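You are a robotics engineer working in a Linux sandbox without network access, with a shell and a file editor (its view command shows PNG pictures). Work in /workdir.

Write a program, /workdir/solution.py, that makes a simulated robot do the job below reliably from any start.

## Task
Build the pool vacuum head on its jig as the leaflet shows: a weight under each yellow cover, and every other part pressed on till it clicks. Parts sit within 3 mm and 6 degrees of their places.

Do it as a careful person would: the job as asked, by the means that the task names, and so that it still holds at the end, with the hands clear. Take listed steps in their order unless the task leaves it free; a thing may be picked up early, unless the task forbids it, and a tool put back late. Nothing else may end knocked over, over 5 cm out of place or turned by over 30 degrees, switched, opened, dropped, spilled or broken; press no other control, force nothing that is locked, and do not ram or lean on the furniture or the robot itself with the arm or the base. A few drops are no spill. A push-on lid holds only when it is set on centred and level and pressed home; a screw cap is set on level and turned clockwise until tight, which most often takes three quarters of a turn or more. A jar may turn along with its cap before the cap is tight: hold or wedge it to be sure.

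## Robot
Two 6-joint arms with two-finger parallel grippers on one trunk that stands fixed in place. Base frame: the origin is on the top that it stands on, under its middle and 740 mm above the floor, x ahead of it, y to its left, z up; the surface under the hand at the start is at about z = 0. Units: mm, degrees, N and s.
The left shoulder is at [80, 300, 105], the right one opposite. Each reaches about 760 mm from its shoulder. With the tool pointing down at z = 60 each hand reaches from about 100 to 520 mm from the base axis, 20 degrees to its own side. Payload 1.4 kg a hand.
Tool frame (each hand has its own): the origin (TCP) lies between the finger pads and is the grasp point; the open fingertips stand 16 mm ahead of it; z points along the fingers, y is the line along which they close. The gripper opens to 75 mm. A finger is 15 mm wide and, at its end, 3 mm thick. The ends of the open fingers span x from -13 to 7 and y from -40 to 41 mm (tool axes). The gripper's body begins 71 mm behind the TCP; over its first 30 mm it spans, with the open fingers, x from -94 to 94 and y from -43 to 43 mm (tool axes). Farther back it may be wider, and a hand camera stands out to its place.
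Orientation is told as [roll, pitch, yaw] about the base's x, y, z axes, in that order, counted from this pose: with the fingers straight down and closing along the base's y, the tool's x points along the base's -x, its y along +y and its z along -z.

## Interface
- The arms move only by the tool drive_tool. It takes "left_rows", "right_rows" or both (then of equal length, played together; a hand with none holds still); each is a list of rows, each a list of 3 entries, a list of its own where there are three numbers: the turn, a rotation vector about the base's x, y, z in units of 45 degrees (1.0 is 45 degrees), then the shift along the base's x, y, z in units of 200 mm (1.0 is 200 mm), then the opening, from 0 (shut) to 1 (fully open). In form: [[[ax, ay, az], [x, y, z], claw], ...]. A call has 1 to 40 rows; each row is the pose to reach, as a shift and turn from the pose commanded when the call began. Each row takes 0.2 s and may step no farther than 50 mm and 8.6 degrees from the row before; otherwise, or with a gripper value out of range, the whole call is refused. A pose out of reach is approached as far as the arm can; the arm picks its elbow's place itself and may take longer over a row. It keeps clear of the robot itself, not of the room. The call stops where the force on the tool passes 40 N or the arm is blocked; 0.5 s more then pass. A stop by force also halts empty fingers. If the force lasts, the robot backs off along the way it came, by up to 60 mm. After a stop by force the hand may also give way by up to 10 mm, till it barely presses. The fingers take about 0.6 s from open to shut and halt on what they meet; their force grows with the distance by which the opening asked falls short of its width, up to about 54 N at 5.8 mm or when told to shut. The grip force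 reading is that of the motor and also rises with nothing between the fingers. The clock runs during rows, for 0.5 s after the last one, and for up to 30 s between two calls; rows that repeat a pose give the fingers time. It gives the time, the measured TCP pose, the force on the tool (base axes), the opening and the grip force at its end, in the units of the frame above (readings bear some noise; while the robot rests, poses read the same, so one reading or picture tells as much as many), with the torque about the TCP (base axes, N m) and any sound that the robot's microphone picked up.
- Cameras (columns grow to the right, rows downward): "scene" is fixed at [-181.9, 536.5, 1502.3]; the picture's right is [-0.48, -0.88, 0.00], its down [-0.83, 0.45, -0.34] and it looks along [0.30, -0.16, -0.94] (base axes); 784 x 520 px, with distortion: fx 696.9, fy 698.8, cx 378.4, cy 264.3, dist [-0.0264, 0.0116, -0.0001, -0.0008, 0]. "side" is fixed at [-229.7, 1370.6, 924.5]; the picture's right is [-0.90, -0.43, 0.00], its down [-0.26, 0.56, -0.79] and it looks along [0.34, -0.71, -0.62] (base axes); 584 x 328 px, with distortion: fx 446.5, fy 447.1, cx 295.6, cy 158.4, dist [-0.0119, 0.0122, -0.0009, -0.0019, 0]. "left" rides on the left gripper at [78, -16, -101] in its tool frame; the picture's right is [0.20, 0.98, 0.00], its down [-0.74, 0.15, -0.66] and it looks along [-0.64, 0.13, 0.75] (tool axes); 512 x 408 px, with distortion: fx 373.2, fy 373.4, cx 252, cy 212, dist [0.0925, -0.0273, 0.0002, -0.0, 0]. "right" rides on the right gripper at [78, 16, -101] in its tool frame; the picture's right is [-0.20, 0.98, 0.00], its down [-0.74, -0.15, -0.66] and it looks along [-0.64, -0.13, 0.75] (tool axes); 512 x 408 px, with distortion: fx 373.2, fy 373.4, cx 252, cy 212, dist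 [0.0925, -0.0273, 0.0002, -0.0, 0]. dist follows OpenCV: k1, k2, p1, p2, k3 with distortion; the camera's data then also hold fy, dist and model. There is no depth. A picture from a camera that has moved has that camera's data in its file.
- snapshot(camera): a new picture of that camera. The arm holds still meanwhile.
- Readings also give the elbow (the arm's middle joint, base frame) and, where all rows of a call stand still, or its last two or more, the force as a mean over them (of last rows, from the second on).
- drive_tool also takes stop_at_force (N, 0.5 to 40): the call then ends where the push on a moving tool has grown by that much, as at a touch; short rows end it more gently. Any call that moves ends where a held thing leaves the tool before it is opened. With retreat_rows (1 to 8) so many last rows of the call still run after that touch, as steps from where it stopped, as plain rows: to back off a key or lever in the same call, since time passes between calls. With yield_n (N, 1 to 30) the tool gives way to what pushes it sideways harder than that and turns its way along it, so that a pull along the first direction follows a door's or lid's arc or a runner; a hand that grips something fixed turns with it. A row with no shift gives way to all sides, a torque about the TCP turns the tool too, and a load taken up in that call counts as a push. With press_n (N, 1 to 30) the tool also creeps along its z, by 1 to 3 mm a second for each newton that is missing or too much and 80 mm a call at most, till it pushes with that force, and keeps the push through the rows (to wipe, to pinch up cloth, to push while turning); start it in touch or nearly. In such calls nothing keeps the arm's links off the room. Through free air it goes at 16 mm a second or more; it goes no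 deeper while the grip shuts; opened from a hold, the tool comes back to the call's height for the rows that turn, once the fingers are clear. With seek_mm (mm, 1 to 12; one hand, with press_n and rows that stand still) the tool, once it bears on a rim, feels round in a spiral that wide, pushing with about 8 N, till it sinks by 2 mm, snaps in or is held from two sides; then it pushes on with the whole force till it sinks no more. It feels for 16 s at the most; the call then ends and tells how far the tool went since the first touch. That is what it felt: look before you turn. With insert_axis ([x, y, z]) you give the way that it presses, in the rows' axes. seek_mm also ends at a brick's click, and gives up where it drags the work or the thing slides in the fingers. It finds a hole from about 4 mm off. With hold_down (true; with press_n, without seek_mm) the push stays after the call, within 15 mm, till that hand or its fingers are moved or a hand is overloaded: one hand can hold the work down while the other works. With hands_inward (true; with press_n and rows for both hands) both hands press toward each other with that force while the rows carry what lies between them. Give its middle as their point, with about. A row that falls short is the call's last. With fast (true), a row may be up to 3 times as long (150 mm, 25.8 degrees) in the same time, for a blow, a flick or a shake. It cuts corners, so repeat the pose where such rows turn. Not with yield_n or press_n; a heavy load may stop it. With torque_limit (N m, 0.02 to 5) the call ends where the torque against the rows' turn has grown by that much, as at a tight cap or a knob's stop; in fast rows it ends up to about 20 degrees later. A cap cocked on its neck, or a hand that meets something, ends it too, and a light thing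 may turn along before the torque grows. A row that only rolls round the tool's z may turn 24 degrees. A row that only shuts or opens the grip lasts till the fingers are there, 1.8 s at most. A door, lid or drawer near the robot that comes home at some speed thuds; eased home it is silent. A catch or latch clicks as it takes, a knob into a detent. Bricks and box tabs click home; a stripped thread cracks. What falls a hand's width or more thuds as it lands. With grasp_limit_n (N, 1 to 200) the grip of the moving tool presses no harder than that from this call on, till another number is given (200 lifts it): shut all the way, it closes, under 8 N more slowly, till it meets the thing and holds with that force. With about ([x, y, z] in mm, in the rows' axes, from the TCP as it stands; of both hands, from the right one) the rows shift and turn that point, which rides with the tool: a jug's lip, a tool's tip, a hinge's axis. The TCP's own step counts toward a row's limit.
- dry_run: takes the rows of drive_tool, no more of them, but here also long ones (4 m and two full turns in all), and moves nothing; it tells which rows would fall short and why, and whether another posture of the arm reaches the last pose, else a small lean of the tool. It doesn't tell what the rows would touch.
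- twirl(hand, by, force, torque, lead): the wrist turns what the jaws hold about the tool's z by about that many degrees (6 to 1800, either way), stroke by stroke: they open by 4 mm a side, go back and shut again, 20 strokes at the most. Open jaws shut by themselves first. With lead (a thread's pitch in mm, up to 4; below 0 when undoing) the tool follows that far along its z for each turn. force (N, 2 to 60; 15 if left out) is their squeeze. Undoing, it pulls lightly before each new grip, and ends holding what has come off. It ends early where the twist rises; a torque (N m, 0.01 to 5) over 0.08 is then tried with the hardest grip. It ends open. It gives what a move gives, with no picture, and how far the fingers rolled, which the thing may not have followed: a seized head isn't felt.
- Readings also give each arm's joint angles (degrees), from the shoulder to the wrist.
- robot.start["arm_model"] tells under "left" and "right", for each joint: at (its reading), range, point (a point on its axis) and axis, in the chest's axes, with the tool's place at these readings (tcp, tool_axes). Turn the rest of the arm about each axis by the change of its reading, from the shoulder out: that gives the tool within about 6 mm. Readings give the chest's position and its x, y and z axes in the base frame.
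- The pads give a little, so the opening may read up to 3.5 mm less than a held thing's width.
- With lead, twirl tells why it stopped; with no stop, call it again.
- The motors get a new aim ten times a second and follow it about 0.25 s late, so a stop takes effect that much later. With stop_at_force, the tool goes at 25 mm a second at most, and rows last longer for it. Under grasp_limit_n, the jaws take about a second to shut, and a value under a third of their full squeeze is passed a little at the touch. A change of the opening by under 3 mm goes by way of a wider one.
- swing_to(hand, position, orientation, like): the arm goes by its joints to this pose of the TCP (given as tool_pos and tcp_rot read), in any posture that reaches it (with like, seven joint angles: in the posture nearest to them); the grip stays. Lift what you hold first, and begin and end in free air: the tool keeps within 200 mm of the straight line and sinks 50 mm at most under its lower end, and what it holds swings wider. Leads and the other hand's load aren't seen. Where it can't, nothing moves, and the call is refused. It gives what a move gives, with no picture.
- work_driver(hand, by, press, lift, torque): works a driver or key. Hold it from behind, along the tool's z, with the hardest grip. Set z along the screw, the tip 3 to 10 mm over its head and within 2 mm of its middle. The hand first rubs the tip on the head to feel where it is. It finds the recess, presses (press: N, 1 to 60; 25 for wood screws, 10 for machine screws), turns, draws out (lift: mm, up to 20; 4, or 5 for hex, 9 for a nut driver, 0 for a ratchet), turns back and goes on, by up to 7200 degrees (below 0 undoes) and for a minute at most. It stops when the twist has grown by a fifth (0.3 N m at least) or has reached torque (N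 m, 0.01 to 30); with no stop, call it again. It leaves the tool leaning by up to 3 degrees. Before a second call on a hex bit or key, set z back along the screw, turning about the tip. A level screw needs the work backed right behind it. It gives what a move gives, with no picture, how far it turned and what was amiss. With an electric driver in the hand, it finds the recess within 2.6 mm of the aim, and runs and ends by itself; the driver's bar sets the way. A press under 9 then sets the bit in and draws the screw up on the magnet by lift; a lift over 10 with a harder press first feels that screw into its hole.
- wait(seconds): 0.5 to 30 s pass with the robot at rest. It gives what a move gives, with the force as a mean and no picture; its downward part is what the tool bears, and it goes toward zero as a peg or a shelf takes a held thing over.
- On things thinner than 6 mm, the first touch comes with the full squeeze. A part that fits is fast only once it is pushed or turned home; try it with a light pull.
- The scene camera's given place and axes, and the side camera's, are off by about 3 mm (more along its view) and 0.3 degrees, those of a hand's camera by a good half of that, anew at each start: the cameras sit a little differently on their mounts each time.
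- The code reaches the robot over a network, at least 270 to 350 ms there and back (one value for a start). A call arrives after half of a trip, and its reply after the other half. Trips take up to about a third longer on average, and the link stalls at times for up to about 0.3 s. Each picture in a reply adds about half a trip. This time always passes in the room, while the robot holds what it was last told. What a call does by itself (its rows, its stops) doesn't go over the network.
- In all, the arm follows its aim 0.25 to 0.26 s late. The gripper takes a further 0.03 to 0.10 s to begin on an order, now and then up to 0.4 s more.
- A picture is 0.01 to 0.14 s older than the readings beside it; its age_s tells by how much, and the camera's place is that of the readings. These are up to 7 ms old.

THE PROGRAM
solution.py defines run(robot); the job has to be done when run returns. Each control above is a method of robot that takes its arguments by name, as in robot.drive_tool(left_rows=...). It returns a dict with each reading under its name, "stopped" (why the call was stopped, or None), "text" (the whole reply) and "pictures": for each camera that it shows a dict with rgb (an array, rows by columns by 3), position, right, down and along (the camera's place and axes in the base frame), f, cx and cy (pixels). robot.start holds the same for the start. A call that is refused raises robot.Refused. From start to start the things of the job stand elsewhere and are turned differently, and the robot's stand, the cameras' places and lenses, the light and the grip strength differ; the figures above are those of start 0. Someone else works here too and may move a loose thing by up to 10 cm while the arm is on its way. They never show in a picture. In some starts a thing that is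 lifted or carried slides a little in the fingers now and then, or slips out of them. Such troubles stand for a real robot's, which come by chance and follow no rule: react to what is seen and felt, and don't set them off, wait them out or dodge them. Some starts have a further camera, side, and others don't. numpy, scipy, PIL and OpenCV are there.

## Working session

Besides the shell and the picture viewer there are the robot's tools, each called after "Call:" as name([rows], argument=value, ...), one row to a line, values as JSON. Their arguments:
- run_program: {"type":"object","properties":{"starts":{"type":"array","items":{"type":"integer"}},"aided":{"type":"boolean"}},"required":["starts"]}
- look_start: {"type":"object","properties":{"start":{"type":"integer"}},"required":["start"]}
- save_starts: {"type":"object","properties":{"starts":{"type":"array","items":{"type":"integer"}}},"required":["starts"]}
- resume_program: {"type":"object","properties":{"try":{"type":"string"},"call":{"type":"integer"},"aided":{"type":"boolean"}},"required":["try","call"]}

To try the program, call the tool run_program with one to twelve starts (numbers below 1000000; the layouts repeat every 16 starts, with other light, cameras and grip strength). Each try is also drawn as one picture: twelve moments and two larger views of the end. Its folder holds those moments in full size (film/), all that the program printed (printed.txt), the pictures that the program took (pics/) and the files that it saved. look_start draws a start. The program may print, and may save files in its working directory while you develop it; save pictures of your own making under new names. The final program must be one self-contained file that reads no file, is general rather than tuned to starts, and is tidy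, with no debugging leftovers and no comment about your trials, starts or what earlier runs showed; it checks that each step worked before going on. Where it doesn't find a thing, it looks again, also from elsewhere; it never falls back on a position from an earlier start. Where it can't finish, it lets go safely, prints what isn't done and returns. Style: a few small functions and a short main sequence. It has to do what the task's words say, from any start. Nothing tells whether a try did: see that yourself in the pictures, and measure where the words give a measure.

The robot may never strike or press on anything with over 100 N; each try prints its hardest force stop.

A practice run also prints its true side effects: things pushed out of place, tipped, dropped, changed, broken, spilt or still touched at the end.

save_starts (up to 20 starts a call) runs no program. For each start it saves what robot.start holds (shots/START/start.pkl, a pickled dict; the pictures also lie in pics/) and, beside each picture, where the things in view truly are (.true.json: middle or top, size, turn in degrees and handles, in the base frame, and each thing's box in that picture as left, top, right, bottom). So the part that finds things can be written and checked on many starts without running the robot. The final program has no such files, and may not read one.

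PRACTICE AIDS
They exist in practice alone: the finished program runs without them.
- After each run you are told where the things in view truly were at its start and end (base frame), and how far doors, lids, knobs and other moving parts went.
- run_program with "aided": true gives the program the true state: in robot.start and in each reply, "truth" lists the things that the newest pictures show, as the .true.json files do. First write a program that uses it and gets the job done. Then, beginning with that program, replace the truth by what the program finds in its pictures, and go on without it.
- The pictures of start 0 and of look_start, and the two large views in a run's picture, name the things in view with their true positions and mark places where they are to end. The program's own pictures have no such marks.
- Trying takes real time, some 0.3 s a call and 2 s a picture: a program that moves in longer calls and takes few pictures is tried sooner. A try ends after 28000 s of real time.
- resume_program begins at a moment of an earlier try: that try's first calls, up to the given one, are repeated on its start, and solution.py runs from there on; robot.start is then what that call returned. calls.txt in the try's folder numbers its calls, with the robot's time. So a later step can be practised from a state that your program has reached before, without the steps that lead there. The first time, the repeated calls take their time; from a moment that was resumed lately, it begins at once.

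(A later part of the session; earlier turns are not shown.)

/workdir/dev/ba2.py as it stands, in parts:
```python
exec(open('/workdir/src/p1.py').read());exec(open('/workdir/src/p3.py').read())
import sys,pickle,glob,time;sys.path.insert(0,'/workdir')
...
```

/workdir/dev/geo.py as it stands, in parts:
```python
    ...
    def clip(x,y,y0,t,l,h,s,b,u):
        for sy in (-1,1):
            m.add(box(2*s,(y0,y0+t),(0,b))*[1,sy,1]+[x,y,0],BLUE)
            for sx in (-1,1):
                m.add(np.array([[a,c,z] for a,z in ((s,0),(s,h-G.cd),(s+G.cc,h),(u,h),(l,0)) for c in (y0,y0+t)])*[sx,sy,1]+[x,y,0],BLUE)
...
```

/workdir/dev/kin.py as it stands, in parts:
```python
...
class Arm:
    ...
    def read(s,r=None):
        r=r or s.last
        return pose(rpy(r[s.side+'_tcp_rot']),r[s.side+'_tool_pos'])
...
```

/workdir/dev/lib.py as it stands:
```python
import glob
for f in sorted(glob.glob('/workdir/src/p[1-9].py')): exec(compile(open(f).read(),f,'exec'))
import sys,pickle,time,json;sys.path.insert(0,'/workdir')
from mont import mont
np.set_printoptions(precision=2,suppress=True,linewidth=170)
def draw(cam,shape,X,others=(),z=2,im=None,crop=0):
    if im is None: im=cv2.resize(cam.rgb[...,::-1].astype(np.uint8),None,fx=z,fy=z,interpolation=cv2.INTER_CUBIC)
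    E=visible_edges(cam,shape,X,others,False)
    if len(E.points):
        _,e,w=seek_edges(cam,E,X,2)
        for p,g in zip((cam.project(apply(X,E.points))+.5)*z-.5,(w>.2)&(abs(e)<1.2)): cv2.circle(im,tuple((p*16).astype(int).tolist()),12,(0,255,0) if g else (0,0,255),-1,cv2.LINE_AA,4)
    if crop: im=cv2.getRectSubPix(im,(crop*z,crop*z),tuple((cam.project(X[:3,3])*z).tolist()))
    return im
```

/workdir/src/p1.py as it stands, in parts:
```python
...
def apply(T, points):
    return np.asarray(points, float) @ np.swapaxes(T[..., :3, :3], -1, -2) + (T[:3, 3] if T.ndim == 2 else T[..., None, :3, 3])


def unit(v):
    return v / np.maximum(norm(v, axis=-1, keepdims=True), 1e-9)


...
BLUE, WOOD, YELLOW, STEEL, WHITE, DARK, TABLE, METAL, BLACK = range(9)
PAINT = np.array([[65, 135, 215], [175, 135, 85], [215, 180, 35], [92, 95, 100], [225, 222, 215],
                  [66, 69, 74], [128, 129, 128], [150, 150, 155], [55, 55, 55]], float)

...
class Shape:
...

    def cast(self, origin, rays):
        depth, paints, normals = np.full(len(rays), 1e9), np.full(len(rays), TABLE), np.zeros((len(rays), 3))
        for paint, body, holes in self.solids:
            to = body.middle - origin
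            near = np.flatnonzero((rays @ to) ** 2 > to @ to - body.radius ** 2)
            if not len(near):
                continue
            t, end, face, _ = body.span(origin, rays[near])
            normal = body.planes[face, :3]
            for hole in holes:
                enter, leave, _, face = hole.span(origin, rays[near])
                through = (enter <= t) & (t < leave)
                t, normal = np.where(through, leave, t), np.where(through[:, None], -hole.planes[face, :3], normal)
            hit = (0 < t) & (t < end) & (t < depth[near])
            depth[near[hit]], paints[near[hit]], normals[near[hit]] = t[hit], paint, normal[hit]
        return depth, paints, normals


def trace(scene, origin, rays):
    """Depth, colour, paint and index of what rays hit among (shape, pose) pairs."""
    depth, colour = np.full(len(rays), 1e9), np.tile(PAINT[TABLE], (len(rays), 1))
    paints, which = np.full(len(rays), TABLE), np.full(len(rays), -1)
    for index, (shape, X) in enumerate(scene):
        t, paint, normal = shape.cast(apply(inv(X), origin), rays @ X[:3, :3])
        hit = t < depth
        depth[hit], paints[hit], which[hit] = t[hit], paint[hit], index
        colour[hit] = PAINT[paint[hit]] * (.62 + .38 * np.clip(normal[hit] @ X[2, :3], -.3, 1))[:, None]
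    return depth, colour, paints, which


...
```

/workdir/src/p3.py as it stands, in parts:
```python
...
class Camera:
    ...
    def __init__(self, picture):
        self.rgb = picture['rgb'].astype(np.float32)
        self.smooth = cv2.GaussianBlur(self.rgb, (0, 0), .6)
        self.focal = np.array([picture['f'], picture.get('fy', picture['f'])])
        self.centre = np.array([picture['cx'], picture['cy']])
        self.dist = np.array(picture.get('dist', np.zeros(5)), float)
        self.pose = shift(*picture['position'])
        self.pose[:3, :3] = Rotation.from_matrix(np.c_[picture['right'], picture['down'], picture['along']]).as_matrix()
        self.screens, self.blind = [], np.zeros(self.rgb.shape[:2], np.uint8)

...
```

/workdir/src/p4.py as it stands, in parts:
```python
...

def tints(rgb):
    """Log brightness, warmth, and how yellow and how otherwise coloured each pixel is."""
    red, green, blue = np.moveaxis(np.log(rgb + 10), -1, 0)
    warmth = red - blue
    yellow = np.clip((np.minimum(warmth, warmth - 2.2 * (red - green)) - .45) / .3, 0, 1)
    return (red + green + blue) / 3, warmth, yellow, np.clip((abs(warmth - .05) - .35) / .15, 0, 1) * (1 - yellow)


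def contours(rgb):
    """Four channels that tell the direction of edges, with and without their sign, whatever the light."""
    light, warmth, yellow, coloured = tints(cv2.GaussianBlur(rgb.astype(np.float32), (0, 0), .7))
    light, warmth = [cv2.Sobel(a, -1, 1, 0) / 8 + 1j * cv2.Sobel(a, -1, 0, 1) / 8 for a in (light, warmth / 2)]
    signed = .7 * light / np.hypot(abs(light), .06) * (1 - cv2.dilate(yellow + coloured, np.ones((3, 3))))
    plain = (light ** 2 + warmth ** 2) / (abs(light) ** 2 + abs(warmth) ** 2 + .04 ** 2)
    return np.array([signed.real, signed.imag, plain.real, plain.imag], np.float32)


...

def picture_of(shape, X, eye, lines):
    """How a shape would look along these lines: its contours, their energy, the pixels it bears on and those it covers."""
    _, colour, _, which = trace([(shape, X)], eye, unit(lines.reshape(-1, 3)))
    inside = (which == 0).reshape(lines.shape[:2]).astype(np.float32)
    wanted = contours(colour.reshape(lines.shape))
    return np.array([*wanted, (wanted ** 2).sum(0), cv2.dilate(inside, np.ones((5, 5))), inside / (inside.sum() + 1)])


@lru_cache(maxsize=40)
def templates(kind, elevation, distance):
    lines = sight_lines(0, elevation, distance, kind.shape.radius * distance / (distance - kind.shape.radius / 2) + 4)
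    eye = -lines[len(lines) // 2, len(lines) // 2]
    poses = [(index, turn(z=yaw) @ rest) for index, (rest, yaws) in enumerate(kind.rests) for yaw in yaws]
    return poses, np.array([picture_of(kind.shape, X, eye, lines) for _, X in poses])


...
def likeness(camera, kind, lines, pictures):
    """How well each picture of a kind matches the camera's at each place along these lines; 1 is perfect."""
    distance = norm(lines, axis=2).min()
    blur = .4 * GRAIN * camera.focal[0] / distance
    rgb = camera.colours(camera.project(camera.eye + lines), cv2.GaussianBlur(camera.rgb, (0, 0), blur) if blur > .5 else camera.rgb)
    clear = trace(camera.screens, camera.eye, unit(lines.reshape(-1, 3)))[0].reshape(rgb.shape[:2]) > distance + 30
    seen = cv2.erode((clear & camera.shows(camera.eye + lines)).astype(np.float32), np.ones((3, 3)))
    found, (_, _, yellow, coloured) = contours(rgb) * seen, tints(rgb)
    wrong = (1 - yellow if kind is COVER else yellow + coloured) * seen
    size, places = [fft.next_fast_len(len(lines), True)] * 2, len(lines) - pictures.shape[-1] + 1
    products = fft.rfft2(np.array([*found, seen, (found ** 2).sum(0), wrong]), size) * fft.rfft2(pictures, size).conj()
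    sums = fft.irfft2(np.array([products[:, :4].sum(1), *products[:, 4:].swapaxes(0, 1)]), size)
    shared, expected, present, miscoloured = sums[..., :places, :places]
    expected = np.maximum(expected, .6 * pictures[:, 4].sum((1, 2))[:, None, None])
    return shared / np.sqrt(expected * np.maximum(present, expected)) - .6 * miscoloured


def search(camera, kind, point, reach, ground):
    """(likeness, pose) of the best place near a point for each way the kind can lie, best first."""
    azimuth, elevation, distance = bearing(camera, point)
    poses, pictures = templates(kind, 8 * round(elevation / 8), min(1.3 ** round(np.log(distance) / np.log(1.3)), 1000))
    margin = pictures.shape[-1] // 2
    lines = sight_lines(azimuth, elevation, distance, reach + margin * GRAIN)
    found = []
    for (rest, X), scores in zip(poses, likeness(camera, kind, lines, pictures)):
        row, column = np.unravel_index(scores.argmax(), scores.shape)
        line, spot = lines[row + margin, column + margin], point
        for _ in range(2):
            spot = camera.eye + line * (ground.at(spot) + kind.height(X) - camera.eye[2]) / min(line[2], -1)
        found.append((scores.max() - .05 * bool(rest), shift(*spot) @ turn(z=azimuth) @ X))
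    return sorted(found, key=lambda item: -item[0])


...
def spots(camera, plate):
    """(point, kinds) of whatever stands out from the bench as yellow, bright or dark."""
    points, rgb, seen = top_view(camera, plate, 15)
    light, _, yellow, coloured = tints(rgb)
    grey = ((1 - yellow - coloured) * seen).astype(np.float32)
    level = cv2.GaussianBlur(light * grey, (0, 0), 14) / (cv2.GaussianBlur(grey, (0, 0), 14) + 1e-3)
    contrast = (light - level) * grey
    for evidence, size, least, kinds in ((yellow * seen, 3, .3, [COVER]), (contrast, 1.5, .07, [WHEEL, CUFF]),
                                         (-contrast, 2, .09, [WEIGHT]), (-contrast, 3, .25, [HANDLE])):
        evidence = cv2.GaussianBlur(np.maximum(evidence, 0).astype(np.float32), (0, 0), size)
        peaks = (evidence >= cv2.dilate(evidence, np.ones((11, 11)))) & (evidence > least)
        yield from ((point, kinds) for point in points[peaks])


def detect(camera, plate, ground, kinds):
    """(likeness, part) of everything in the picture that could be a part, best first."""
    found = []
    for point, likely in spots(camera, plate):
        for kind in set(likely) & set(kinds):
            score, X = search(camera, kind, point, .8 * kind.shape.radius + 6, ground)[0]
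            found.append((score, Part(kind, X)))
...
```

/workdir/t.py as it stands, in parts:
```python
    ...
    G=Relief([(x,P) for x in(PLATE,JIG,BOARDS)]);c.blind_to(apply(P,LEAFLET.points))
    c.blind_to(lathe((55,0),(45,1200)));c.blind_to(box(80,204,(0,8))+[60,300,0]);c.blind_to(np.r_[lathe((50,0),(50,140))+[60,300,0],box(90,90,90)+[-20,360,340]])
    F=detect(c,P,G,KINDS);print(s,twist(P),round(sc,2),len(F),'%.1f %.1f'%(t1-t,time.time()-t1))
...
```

View /workdir/v/a.png

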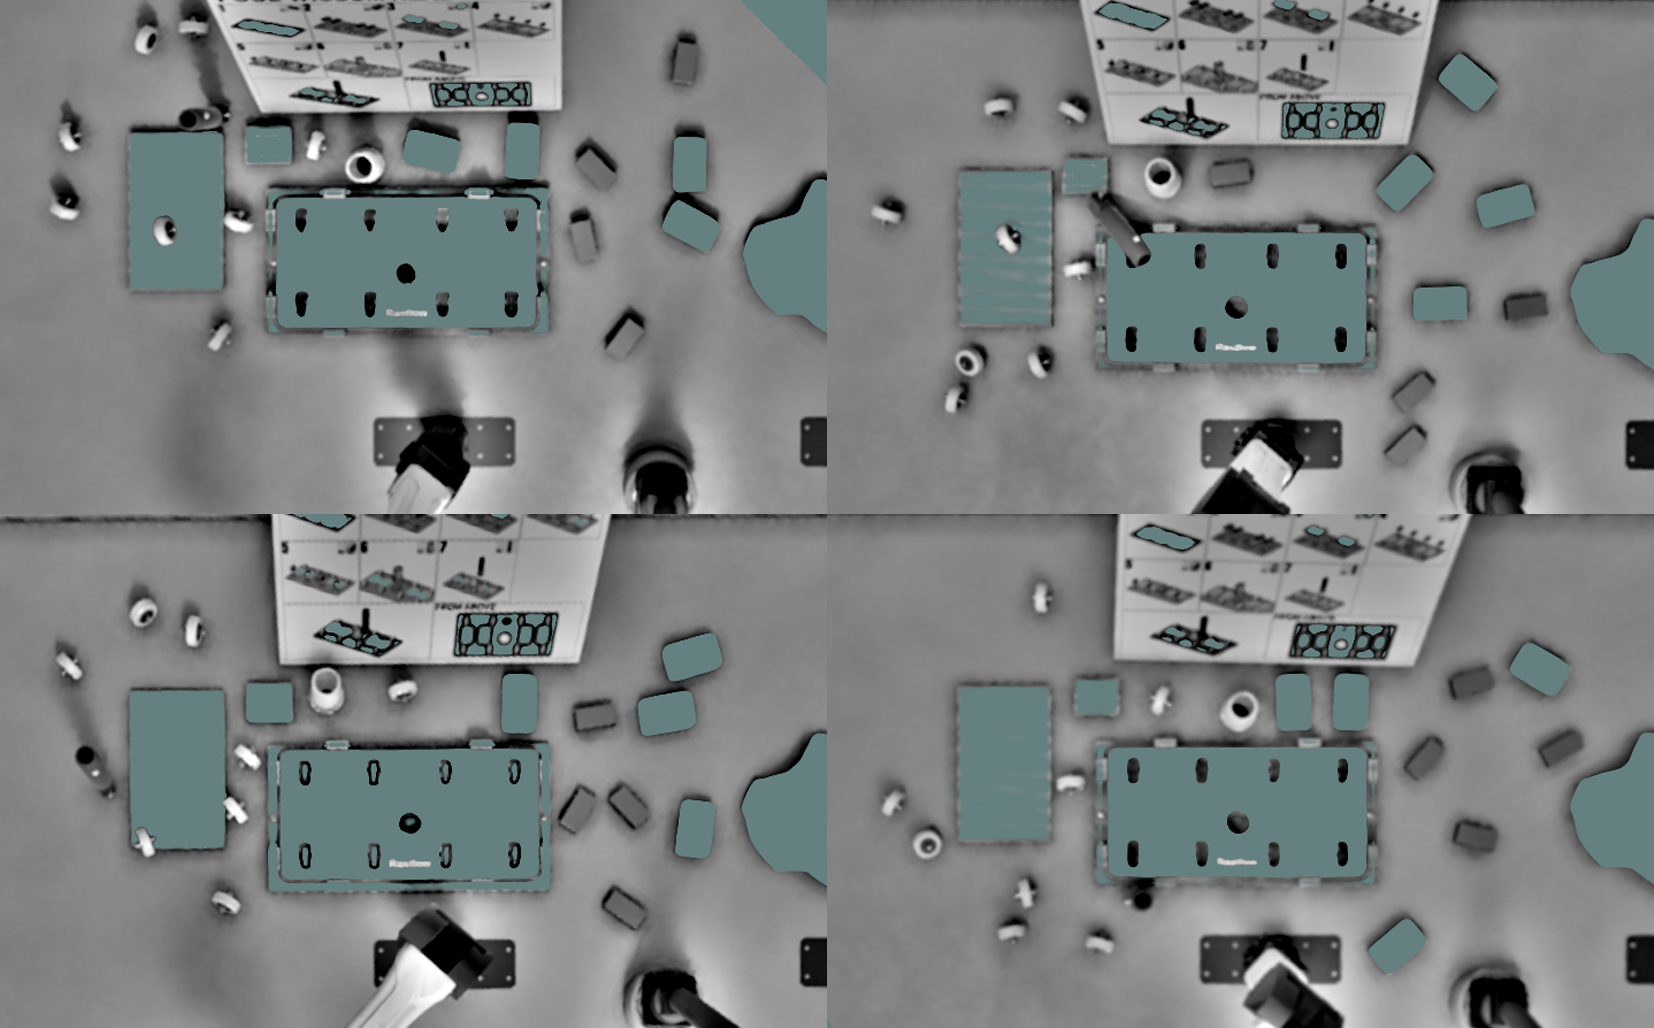

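```bash
cd /workdir; python3 - <<'E'
s=open('src/p1.py').read()
s=s.replace("[92, 95, 100]","[112, 115, 120]").replace("[66, 69, 74]","[84, 87, 93]").replace("[128, 129, 128]","[148, 150, 148]").replace("[150, 150, 155]","[180, 180, 185]")
s=s.replace("""    def cast(self, origin, rays):
        depth, paints, normals = np.full(len(rays), 1e9), np.full(len(rays), TABLE), np.zeros((len(rays), 3))""","""    def cast(self, origin, rays, up):
        \"\"\"Depth, paint and shading of what each ray hits.\"\"\"
        depth, paints, shades = np.full(len(rays), 1e9), np.full(len(rays), TABLE), np.ones(len(rays))""")
s=s.replace("normal = body.planes[face, :3]","shade = .72 + .28 * body.planes[face, :3] @ up")
s=s.replace("t, normal = np.where(through, leave, t), np.where(through[:, None], -hole.planes[face, :3], normal)","t, shade = np.where(through, leave, t), np.where(through, .5 - .2 * hole.planes[face, :3] @ up, shade)")
s=s.replace("normals[near[hit]] = t[hit], paint, normal[hit]\n        return depth, paints, normals","shades[near[hit]] = t[hit], paint, shade[hit]\n        return depth, paints, shades")
s=s.replace("t, paint, normal = shape.cast(apply(inv(X), origin), rays @ X[:3, :3])","t, paint, shade = shape.cast(apply(inv(X), origin), rays @ X[:3, :3], X[2, :3])")
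s=s.replace("(.62 + .38 * np.clip(normal[hit] @ X[2, :3], -.3, 1))[:, None]","shade[hit, None]")
open('src/p1.py','w').write(s)
s=open('src/p4.py').read()
i=s.index("def picture_of");j=s.index("@lru_cache")
s=s[:i]+'''def tone(rgb, level):
    """How much brighter than the bench each grey pixel is; yellow counts as bright."""
    light, _, yellow, coloured = tints(rgb)
    return np.clip(light - level, -1, .5) * (1 - yellow - coloured) + yellow


def picture_of(shape, X, eye, lines):
    """How a shape would look along these lines, with its contact shadow: the layers that likeness compares."""
    _, colour, _, which = trace([(shape, X)], eye, unit(lines.reshape(-1, 3)))
    inside = (which == 0).reshape(lines.shape[:2]).astype(np.float32)
    rgb = colour.reshape(lines.shape) * (1 - .45 * cv2.GaussianBlur(inside, (0, 0), 3) * (1 - inside))[..., None]
    rgb = cv2.GaussianBlur(rgb.astype(np.float32), (0, 0), .7)
    lines, tones, around = contours(rgb), tone(rgb, tints(PAINT[TABLE])[0]), cv2.dilate(inside, np.ones((5, 5)))
    return np.array([*lines, (lines ** 2).sum(0), around, tones, tones ** 2, cv2.dilate(around, np.ones((7, 7))),
                     inside / (inside.sum() + 1)], np.float32)


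'''+s[j:]
s=s.replace("tints(cv2.GaussianBlur(rgb.astype(np.float32), (0, 0), .7))","tints(rgb)").replace("distance - kind.shape.radius / 2) + 4)","distance - kind.shape.radius / 2) + 7)")
i=s.index("    found, (_, _, yellow");j=s.index("def search")
s=s[:i]+'''    light, _, yellow, coloured = tints(rgb)
    bench = light[(seen > 0) & (yellow + coloured < .1)]
    level = np.median(np.r_[bench, np.full(max(1, light.size // 2 - len(bench)), camera.level)])
    found, tones = contours(cv2.GaussianBlur(rgb, (0, 0), .5)) * seen, tone(rgb, level) * seen
    wrong = (1 - yellow if kind is COVER else yellow + coloured) * seen
    layers = np.array([*found, seen, (found ** 2).sum(0), tones, seen, tones ** 2, wrong], np.float32)
    size, places = [fft.next_fast_len(len(lines), True)] * 2, len(lines) - pictures.shape[-1] + 1
    products = fft.rfft2(layers, size) * fft.rfft2(pictures, size).conj()
    sums = fft.irfft2(np.array([products[:, :4].sum(1), *products[:, 4:].swapaxes(0, 1)]), size)[..., :places, :places]
    shared, expected, present, shared_tone, expected_tone, present_tone, miscoloured = sums
    least, least_tone = .7 * pictures[:, [4, 7]].sum((2, 3)).T[..., None, None]
    expected = np.maximum(expected, least)
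    outline = shared / np.sqrt(expected * np.maximum(present, expected))
    return .6 * outline + .8 * shared_tone / (np.maximum(expected_tone, least_tone) + present_tone) - .8 * miscoloured


'''+s[j:]
open('src/p4.py','w').write(s)
s=open('src/p3.py').read()
s=s.replace("        self.screens, self.blind =","        self.level = np.median(np.log(self.rgb + 10))\n        self.screens, self.blind =")
open('src/p3.py','w').write(s)
E
sed -i 's/lathe((55,0),(45,1200))/lathe((70,0),(60,1200))/; s/box(90,90,90)+\[-20,360,340\]/box(120,120,120)+[-20,360,340]/' t.py
python3 t.py 16 17 28 18 & python3 t.py 26 29 23 27 > /tmp/o2; wait; cat /tmp/o2
```

```text
16 [267.72 352.37  25.02   0.01  -0.04   0.2 ] 0.78 134 0.8 8.1
    weig 0.83 0.83 0.80 0.79 [0.62 166 344 26] [0.55 508 790 14]
    cove 0.77 0.77 0.73 0.71
    whee 0.79 0.70 0.70 0.68 0.66 0.66 0.63 0.57 [0.45 -42 -117 19] [0.44 448 464 14]
    hose [0.61 431 458 33] [0.34 -59 461 22] [0.33 366 761 33]
    hand [0.73 474 766 66] [0.39 108 -12 66] [0.29 231 540 79]
17 [319.42 352.78  25.    -0.    -0.     0.02] 0.76 171 1.0 17.1
    weig 0.72 0.61 0.60 [0.59 69 -213 7] 0.55 [0.52 73 21 7]
    cove 0.72 0.72 0.69 0.68
    whee 0.72 0.69 0.63 0.63 0.61 0.59 0.58 0.52 [0.42 452 407 14] [0.37 548 553 19]
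    hose [0.58 454 409 33] [0.38 611 573 22] [0.38 583 560 22]
    hand [0.55 522 618 66] [0.44 615 -19 66] [0.44 82 -268 66]
28 [263.38 349.71  24.99   0.01  -0.     0.29] 0.74 131 1.4 9.3
    weig 0.86 0.81 0.77 0.63 [0.58 363 404 26] [0.54 330 786 7]
    cove 0.74 0.73 0.73 0.66
    whee 0.75 0.74 0.70 0.67 0.67 0.65 0.60 0.58 [0.43 436 465 14] [0.41 -25 422 19]
    hose [0.56 429 465 33] [0.37 -48 -183 22] [0.36 -46 422 22]
    hand [0.54 310 773 66] [0.40 145 338 14] [0.26 327 -148 66]
18 [262.43 359.17  24.97   0.02   0.02  -0.03] 0.76 128 1.2 11.9
    weig 0.90 0.87 0.87 0.87 [0.60 501 618 7] [0.55 58 -202 7]
    cove 0.76 0.75 0.75 0.63
    whee 0.76 0.75 0.75 0.70 0.65 0.61 0.60 0.58 [0.41 432 463 14] [0.29 -8 439 19]
    hose [0.70 409 458 33] [0.37 -24 440 22] [0.36 106 -209 22]
    hand [0.59 478 654 14] [0.51 628 46 14] [0.49 -48 -109 14]
26 [269.01 350.21  24.99  -0.01  -0.    -0.11] 0.76 140 0.8 10.8
    weig 0.86 0.82 0.80 0.77 [0.60 169 340 26] [0.56 67 -213 7]
    cove 0.80 0.76 0.75 0.75
    whee 0.69 0.65 0.64 0.61 0.61 0.59 0.58 0.54 [0.42 441 456 14] [0.38 26 -226 19]
    hose [0.58 433 452 33] [0.40 369 577 22] [0.35 14 -265 22]
    hand [0.50 254 -30 66] [0.44 88 -213 66] [0.42 250 347 108]
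29 [266.94 349.81  25.01   0.03  -0.04   0.45] 0.77 109 0.9 8.9
    weig 0.90 0.86 0.79 [0.54 451 315 14] [0.53 515 802 7] [0.51 682 84 7]
    cove 0.84 0.82 0.80 0.76
    whee 0.75 0.67 0.64 0.62 0.58 0.56 0.52 [0.45 437 344 14] [0.31 535 816 19] [0.30 -42 549 19]
    hose [0.70 416 336 33] [0.38 -61 553 22] [0.25 448 476 22]
    hand [0.75 470 750 66] [0.27 303 951 14] [0.24 324 564 14]
23 [268.04 349.22  24.99   0.01  -0.     0.01] 0.76 121 1.1 9.7
    weig 0.83 0.80 0.79 0.76 [0.66 66 -215 7] [0.58 370 403 27]
    cove 0.73 0.71 0.71 0.69
    whee 0.78 0.76 0.76 0.75 0.69 0.63 0.55 0.55 [0.42 408 347 14] [0.36 629 55 19]
    hose [0.59 406 346 33] [0.37 680 45 22] [0.33 283 581 22]
    hand [0.49 84 -213 66] [0.42 348 -69 66] [0.41 233 40 66]
27 [267.26 353.7   25.    -0.    -0.01  -0.04] 0.75 94 1.2 7.0
    weig 0.89 0.85 0.80 0.73 [0.57 374 407 14] [0.53 410 479 14]
    cove 0.78 0.71 0.67 0.66
    whee 0.78 0.77 0.77 0.71 0.68 0.68 0.67 0.64 [0.34 430 370 14] [0.27 416 421 19]
    hose [0.61 423 372 33] [0.52 435 435 22] [0.33 369 584 22]
    hand [0.49 620 57 14] [0.46 234 -28 14]
```

```bash
cd /workdir; ls; ls dev src runs; wc -l src/*.py dev/*.py; cat src/p1.py
```

```text
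dev
mont.py
pg.pkl
pics
poses.pkl
poses2.pkl
runs
shots
solution.py
src
start0
t.py
t1.py
t10.py
t11.py
t2.py
t3.py
t4.py
t5.py
t6.py
t7.py
t8.py
t9.py
v
dev:
__pycache__
ba.py
ba2.py
eng.py
exp.py
exp1.py
geo.py
kin.py
lib.py

runs:
002_start3
003_start0
004_start0
004_start3
004_start6
005_start0
006_start0
007_start0
008_start0
009_start0
010_start16
010_start17
010_start18
010_start19
010_start20
010_start21
010_start22
010_start23
011_start24
011_start25
011_start26
011_start27
011_start28
011_start29
011_start30
011_start31

src:
p1.py
p2.py
p3.py
p4.py
  193 src/p1.py
  116 src/p2.py
  113 src/p3.py
  146 src/p4.py
   23 dev/ba.py
   38 dev/ba2.py
  111 dev/eng.py
   11 dev/exp.py
   61 dev/exp1.py
  121 dev/geo.py
   97 dev/kin.py
   13 dev/lib.py
 1043 total
"""Builds the pool vacuum head on its jig with the left arm, in the leaflet's order.

The scene camera finds the base plate and the loose parts. The hand camera calibrates the arm
on the plate, guides every grasp and lines each held part up with its seat. Lengths are in mm,
angles in degrees, and poses are 4 x 4 matrices.
"""
import os

os.environ.setdefault('OMP_NUM_THREADS', '1')
os.environ.setdefault('OPENBLAS_NUM_THREADS', '1')

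from dataclasses import dataclass
from functools import lru_cache
from itertools import product

import cv2
import numpy as np
from numpy.linalg import inv, norm
from scipy import fft
from scipy.optimize import least_squares
from scipy.spatial import ConvexHull
from scipy.spatial.transform import Rotation


# ---------------------------------------------------------------- poses

def shift(x=0., y=0., z=0.):
    T = np.tile(np.eye(4), np.broadcast(x, y, z).shape + (1, 1))
    T[..., 0, 3], T[..., 1, 3], T[..., 2, 3] = x, y, z
    return T


def turn(x=0., y=0., z=0.):
    """The pose turned by a rotation vector."""
    vectors = np.stack(np.broadcast_arrays(x, y, z), -1)
    T = np.tile(np.eye(4), vectors.shape[:-1] + (1, 1))
    matrices = Rotation.from_rotvec(vectors.reshape(-1, 3), degrees=True).as_matrix()
    T[..., :3, :3] = matrices.reshape(vectors.shape + (3,))
    return T


def nudge(v):
    return shift(*v[:3]) @ turn(*v[3:])


def twist(T):
    """Shift and rotation vector of a pose; the inverse of nudge."""
    return np.concatenate([T[..., :3, 3], Rotation.from_matrix(T[..., :3, :3]).as_rotvec(degrees=True)], -1)


def apply(T, points):
    return np.asarray(points, float) @ np.swapaxes(T[..., :3, :3], -1, -2) + (T[:3, 3] if T.ndim == 2 else T[..., None, :3, 3])


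def unit(v):
    return v / np.maximum(norm(v, axis=-1, keepdims=True), 1e-9)


def apart(A, B):
    return norm(A[..., :3, 3] - B[..., :3, 3], axis=-1)


def angle(A, B):
    return np.degrees(np.arccos(np.clip(((A[..., :3, :3] * B[..., :3, :3]).sum((-1, -2)) - 1) / 2, -1, 1)))


def belief(*spreads):
    """Information matrix of a pose whose twist is known to within these spreads."""
    return np.diag(1 / np.square(spreads, dtype=float))


ORIGIN = np.eye(4)
DOWN = turn(y=180)


# ---------------------------------------------------------------- shapes

BLUE, WOOD, YELLOW, STEEL, WHITE, DARK, TABLE, METAL, BLACK = range(9)
PAINT = np.array([[65, 135, 215], [175, 135, 85], [215, 180, 35], [112, 115, 120], [225, 222, 215],
                  [84, 87, 93], [148, 150, 148], [180, 180, 185], [55, 55, 55]], float)


def box(*sides):
    """Corners of a box; each side is a length about zero or a (from, to) pair."""
    return np.array(list(product(*[(-s / 2, s / 2) if np.isscalar(s) else s for s in sides])), float)


def lathe(*profile, axis=2, facets=28):
    """Points of a solid of revolution with this (radius, height) profile."""
    around = np.arange(facets) * 2 * np.pi / facets
    return np.roll([[r * np.cos(a), r * np.sin(a), h] for r, h in profile for a in around], axis + 1, 1)


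class Hull:
    """A convex solid. Its edges are sampled as (point, direction, normal, normal)."""

    def __init__(self, points):
        hull = ConvexHull(points)
        self.planes = np.unique(hull.equations.round(5), axis=0)
        self.points = points[hull.vertices]
        self.middle = (points.max(0) + points.min(0)) / 2
        self.radius = norm(points - self.middle, axis=1).max()
        edges = []
        for face, (corners, neighbours) in enumerate(zip(hull.simplices, hull.neighbors)):
            for k, other in enumerate(neighbours):
                n1, n2 = hull.equations[face, :3], hull.equations[other, :3]
                if other > face and n1 @ n2 < .9999:
                    a, b = points[np.delete(corners, k)]
                    count = max(1, int(norm(b - a) / 2))
                    edges += [[a + (b - a) * (i + .5) / count, unit(b - a), n1, n2] for i in range(count)]
        self.edges = np.array(edges)

    def span(self, origin, rays):
        """Where rays enter and leave the solid, and through which faces."""
        slope = rays @ self.planes[:, :3].T
        t = -(self.planes[:, :3] @ origin + self.planes[:, 3]) / np.where(abs(slope) < 1e-9, 1e-9, slope)
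        enter, leave = np.where(slope <= -1e-9, t, -1e9), np.where(slope > -1e-9, t, 1e9)
        return enter.max(1), leave.min(1), enter.argmax(1), leave.argmin(1)


class Shape:
    """Painted convex solids, each given as (paint, points, points of a hole, ...)."""

    def __init__(self, *solids):
        self.solids = [(paint, Hull(body), [Hull(h) for h in holes]) for paint, body, *holes in solids]
        self.edges = np.concatenate([h.edges for _, body, holes in self.solids for h in [body] + holes])
        self.points = np.concatenate([body.points for _, body, _ in self.solids])
        self.radius = norm(self.points, axis=1).max()

    def cast(self, origin, rays, up):
        """Depth, paint and shading of what each ray hits."""
        depth, paints, shades = np.full(len(rays), 1e9), np.full(len(rays), TABLE), np.ones(len(rays))
        for paint, body, holes in self.solids:
            to = body.middle - origin
            near = np.flatnonzero((rays @ to) ** 2 > to @ to - body.radius ** 2)
            if not len(near):
                continue
            t, end, face, _ = body.span(origin, rays[near])
            shade = .72 + .28 * body.planes[face, :3] @ up
            for hole in holes:
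                enter, leave, _, face = hole.span(origin, rays[near])
                through = (enter <= t) & (t < leave)
                t, shade = np.where(through, leave, t), np.where(through, .5 - .2 * hole.planes[face, :3] @ up, shade)
            hit = (0 < t) & (t < end) & (t < depth[near])
            depth[near[hit]], paints[near[hit]], shades[near[hit]] = t[hit], paint, shade[hit]
        return depth, paints, shades


def trace(scene, origin, rays):
    """Depth, colour, paint and index of what rays hit among (shape, pose) pairs."""
    depth, colour = np.full(len(rays), 1e9), np.tile(PAINT[TABLE], (len(rays), 1))
    paints, which = np.full(len(rays), TABLE), np.full(len(rays), -1)
    for index, (shape, X) in enumerate(scene):
        t, paint, shade = shape.cast(apply(inv(X), origin), rays @ X[:3, :3], X[2, :3])
        hit = t < depth
        depth[hit], paints[hit], which[hit] = t[hit], paint[hit], index
        colour[hit] = PAINT[paint[hit]] * shade[hit, None]
    return depth, colour, paints, which


# ---------------------------------------------------------------- the kit, measured from the middle of the plate's top

PLATE_TOP = 25
POCKETS = [(0, y) for y in (-136, -74, 74, 136)]
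WINDOWS = [(x, y) for x in (58, -58) for y in (-145, -50, 50, 145)]
RING, YOKE = (-14, 0), (56, 0)


def clips(x, y, inner, height, slot, floor, foot):
    """A pair of forks that take an axle."""
    solids = []
    for side in (-1, 1):
        solids.append(box(2 * slot, (inner, inner + 6), (0, floor)) * [1, side, 1])
        prong = (slot, 0), (slot, height - 1.8), (slot + 1.4, height), (foot - 2.7, height), (foot, 0)
        solids += [np.array([[a * end, b * side, z] for a, z in prong for b in (inner, inner + 6)]) for end in (-1, 1)]
    return [(BLUE, solid + [x, y, 0]) for solid in solids]


def plate_shape():
    slab = np.concatenate([lathe((12, -4), (12, 0)) + corner for corner in box(156, 336, (0,))])
    holes = [box(37, 16.4, (-4.01, .01)) + [x, y, 0] for x, y in WINDOWS] + [lathe((15.8, -4.01), (15.8, .01)) + [*RING, 0]]
    ring = lathe((23.5, 0), (23.5, 17.3)), lathe((19.5, 15.9), (20.4, 17.31)), lathe((19.5, -.01), (19.5, 15.91))
    rims = [(BLUE, box(62.2, 34.2, (0, 3.4)) + [x, y, 0], box(58.2, 30.2, (-.01, 3.41)) + [x, y, 0]) for x, y in POCKETS]
    forks = [solid for x, y in WINDOWS for solid in clips(x, y, 8, 16.2, 4.1, 5.6, 12.8)]
    return Shape((BLUE, slab, *holes), (BLUE, *[p + [*RING, 0] for p in ring]), *rims, *forks, *clips(*YOKE, 12, 22.2, 4.6, 8.6, 14.7))


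PLATE = plate_shape()
JIG = Shape((WOOD, box(204, 396, (-25, -12))),
            *[(WOOD, box(x, y, (-12, 2)) * [a, b, 1])
              for x, y in (((90.5, 101), (90, 120)), ((45, 75), (180.5, 192))) for a in (-1, 1) for b in (-1, 1)])
BOARDS = Shape((WOOD, box(222, 132, (-25, -16)) + [62, 328, 0]), (WOOD, box(54, 66, (-25, -9)) + [160, 197, 0]))
LEAFLET = Shape((WHITE, np.r_[box((198, 400), (-242, 186), (-25, -3)), box((385, 400), (-242, 186), (225,))]))
```

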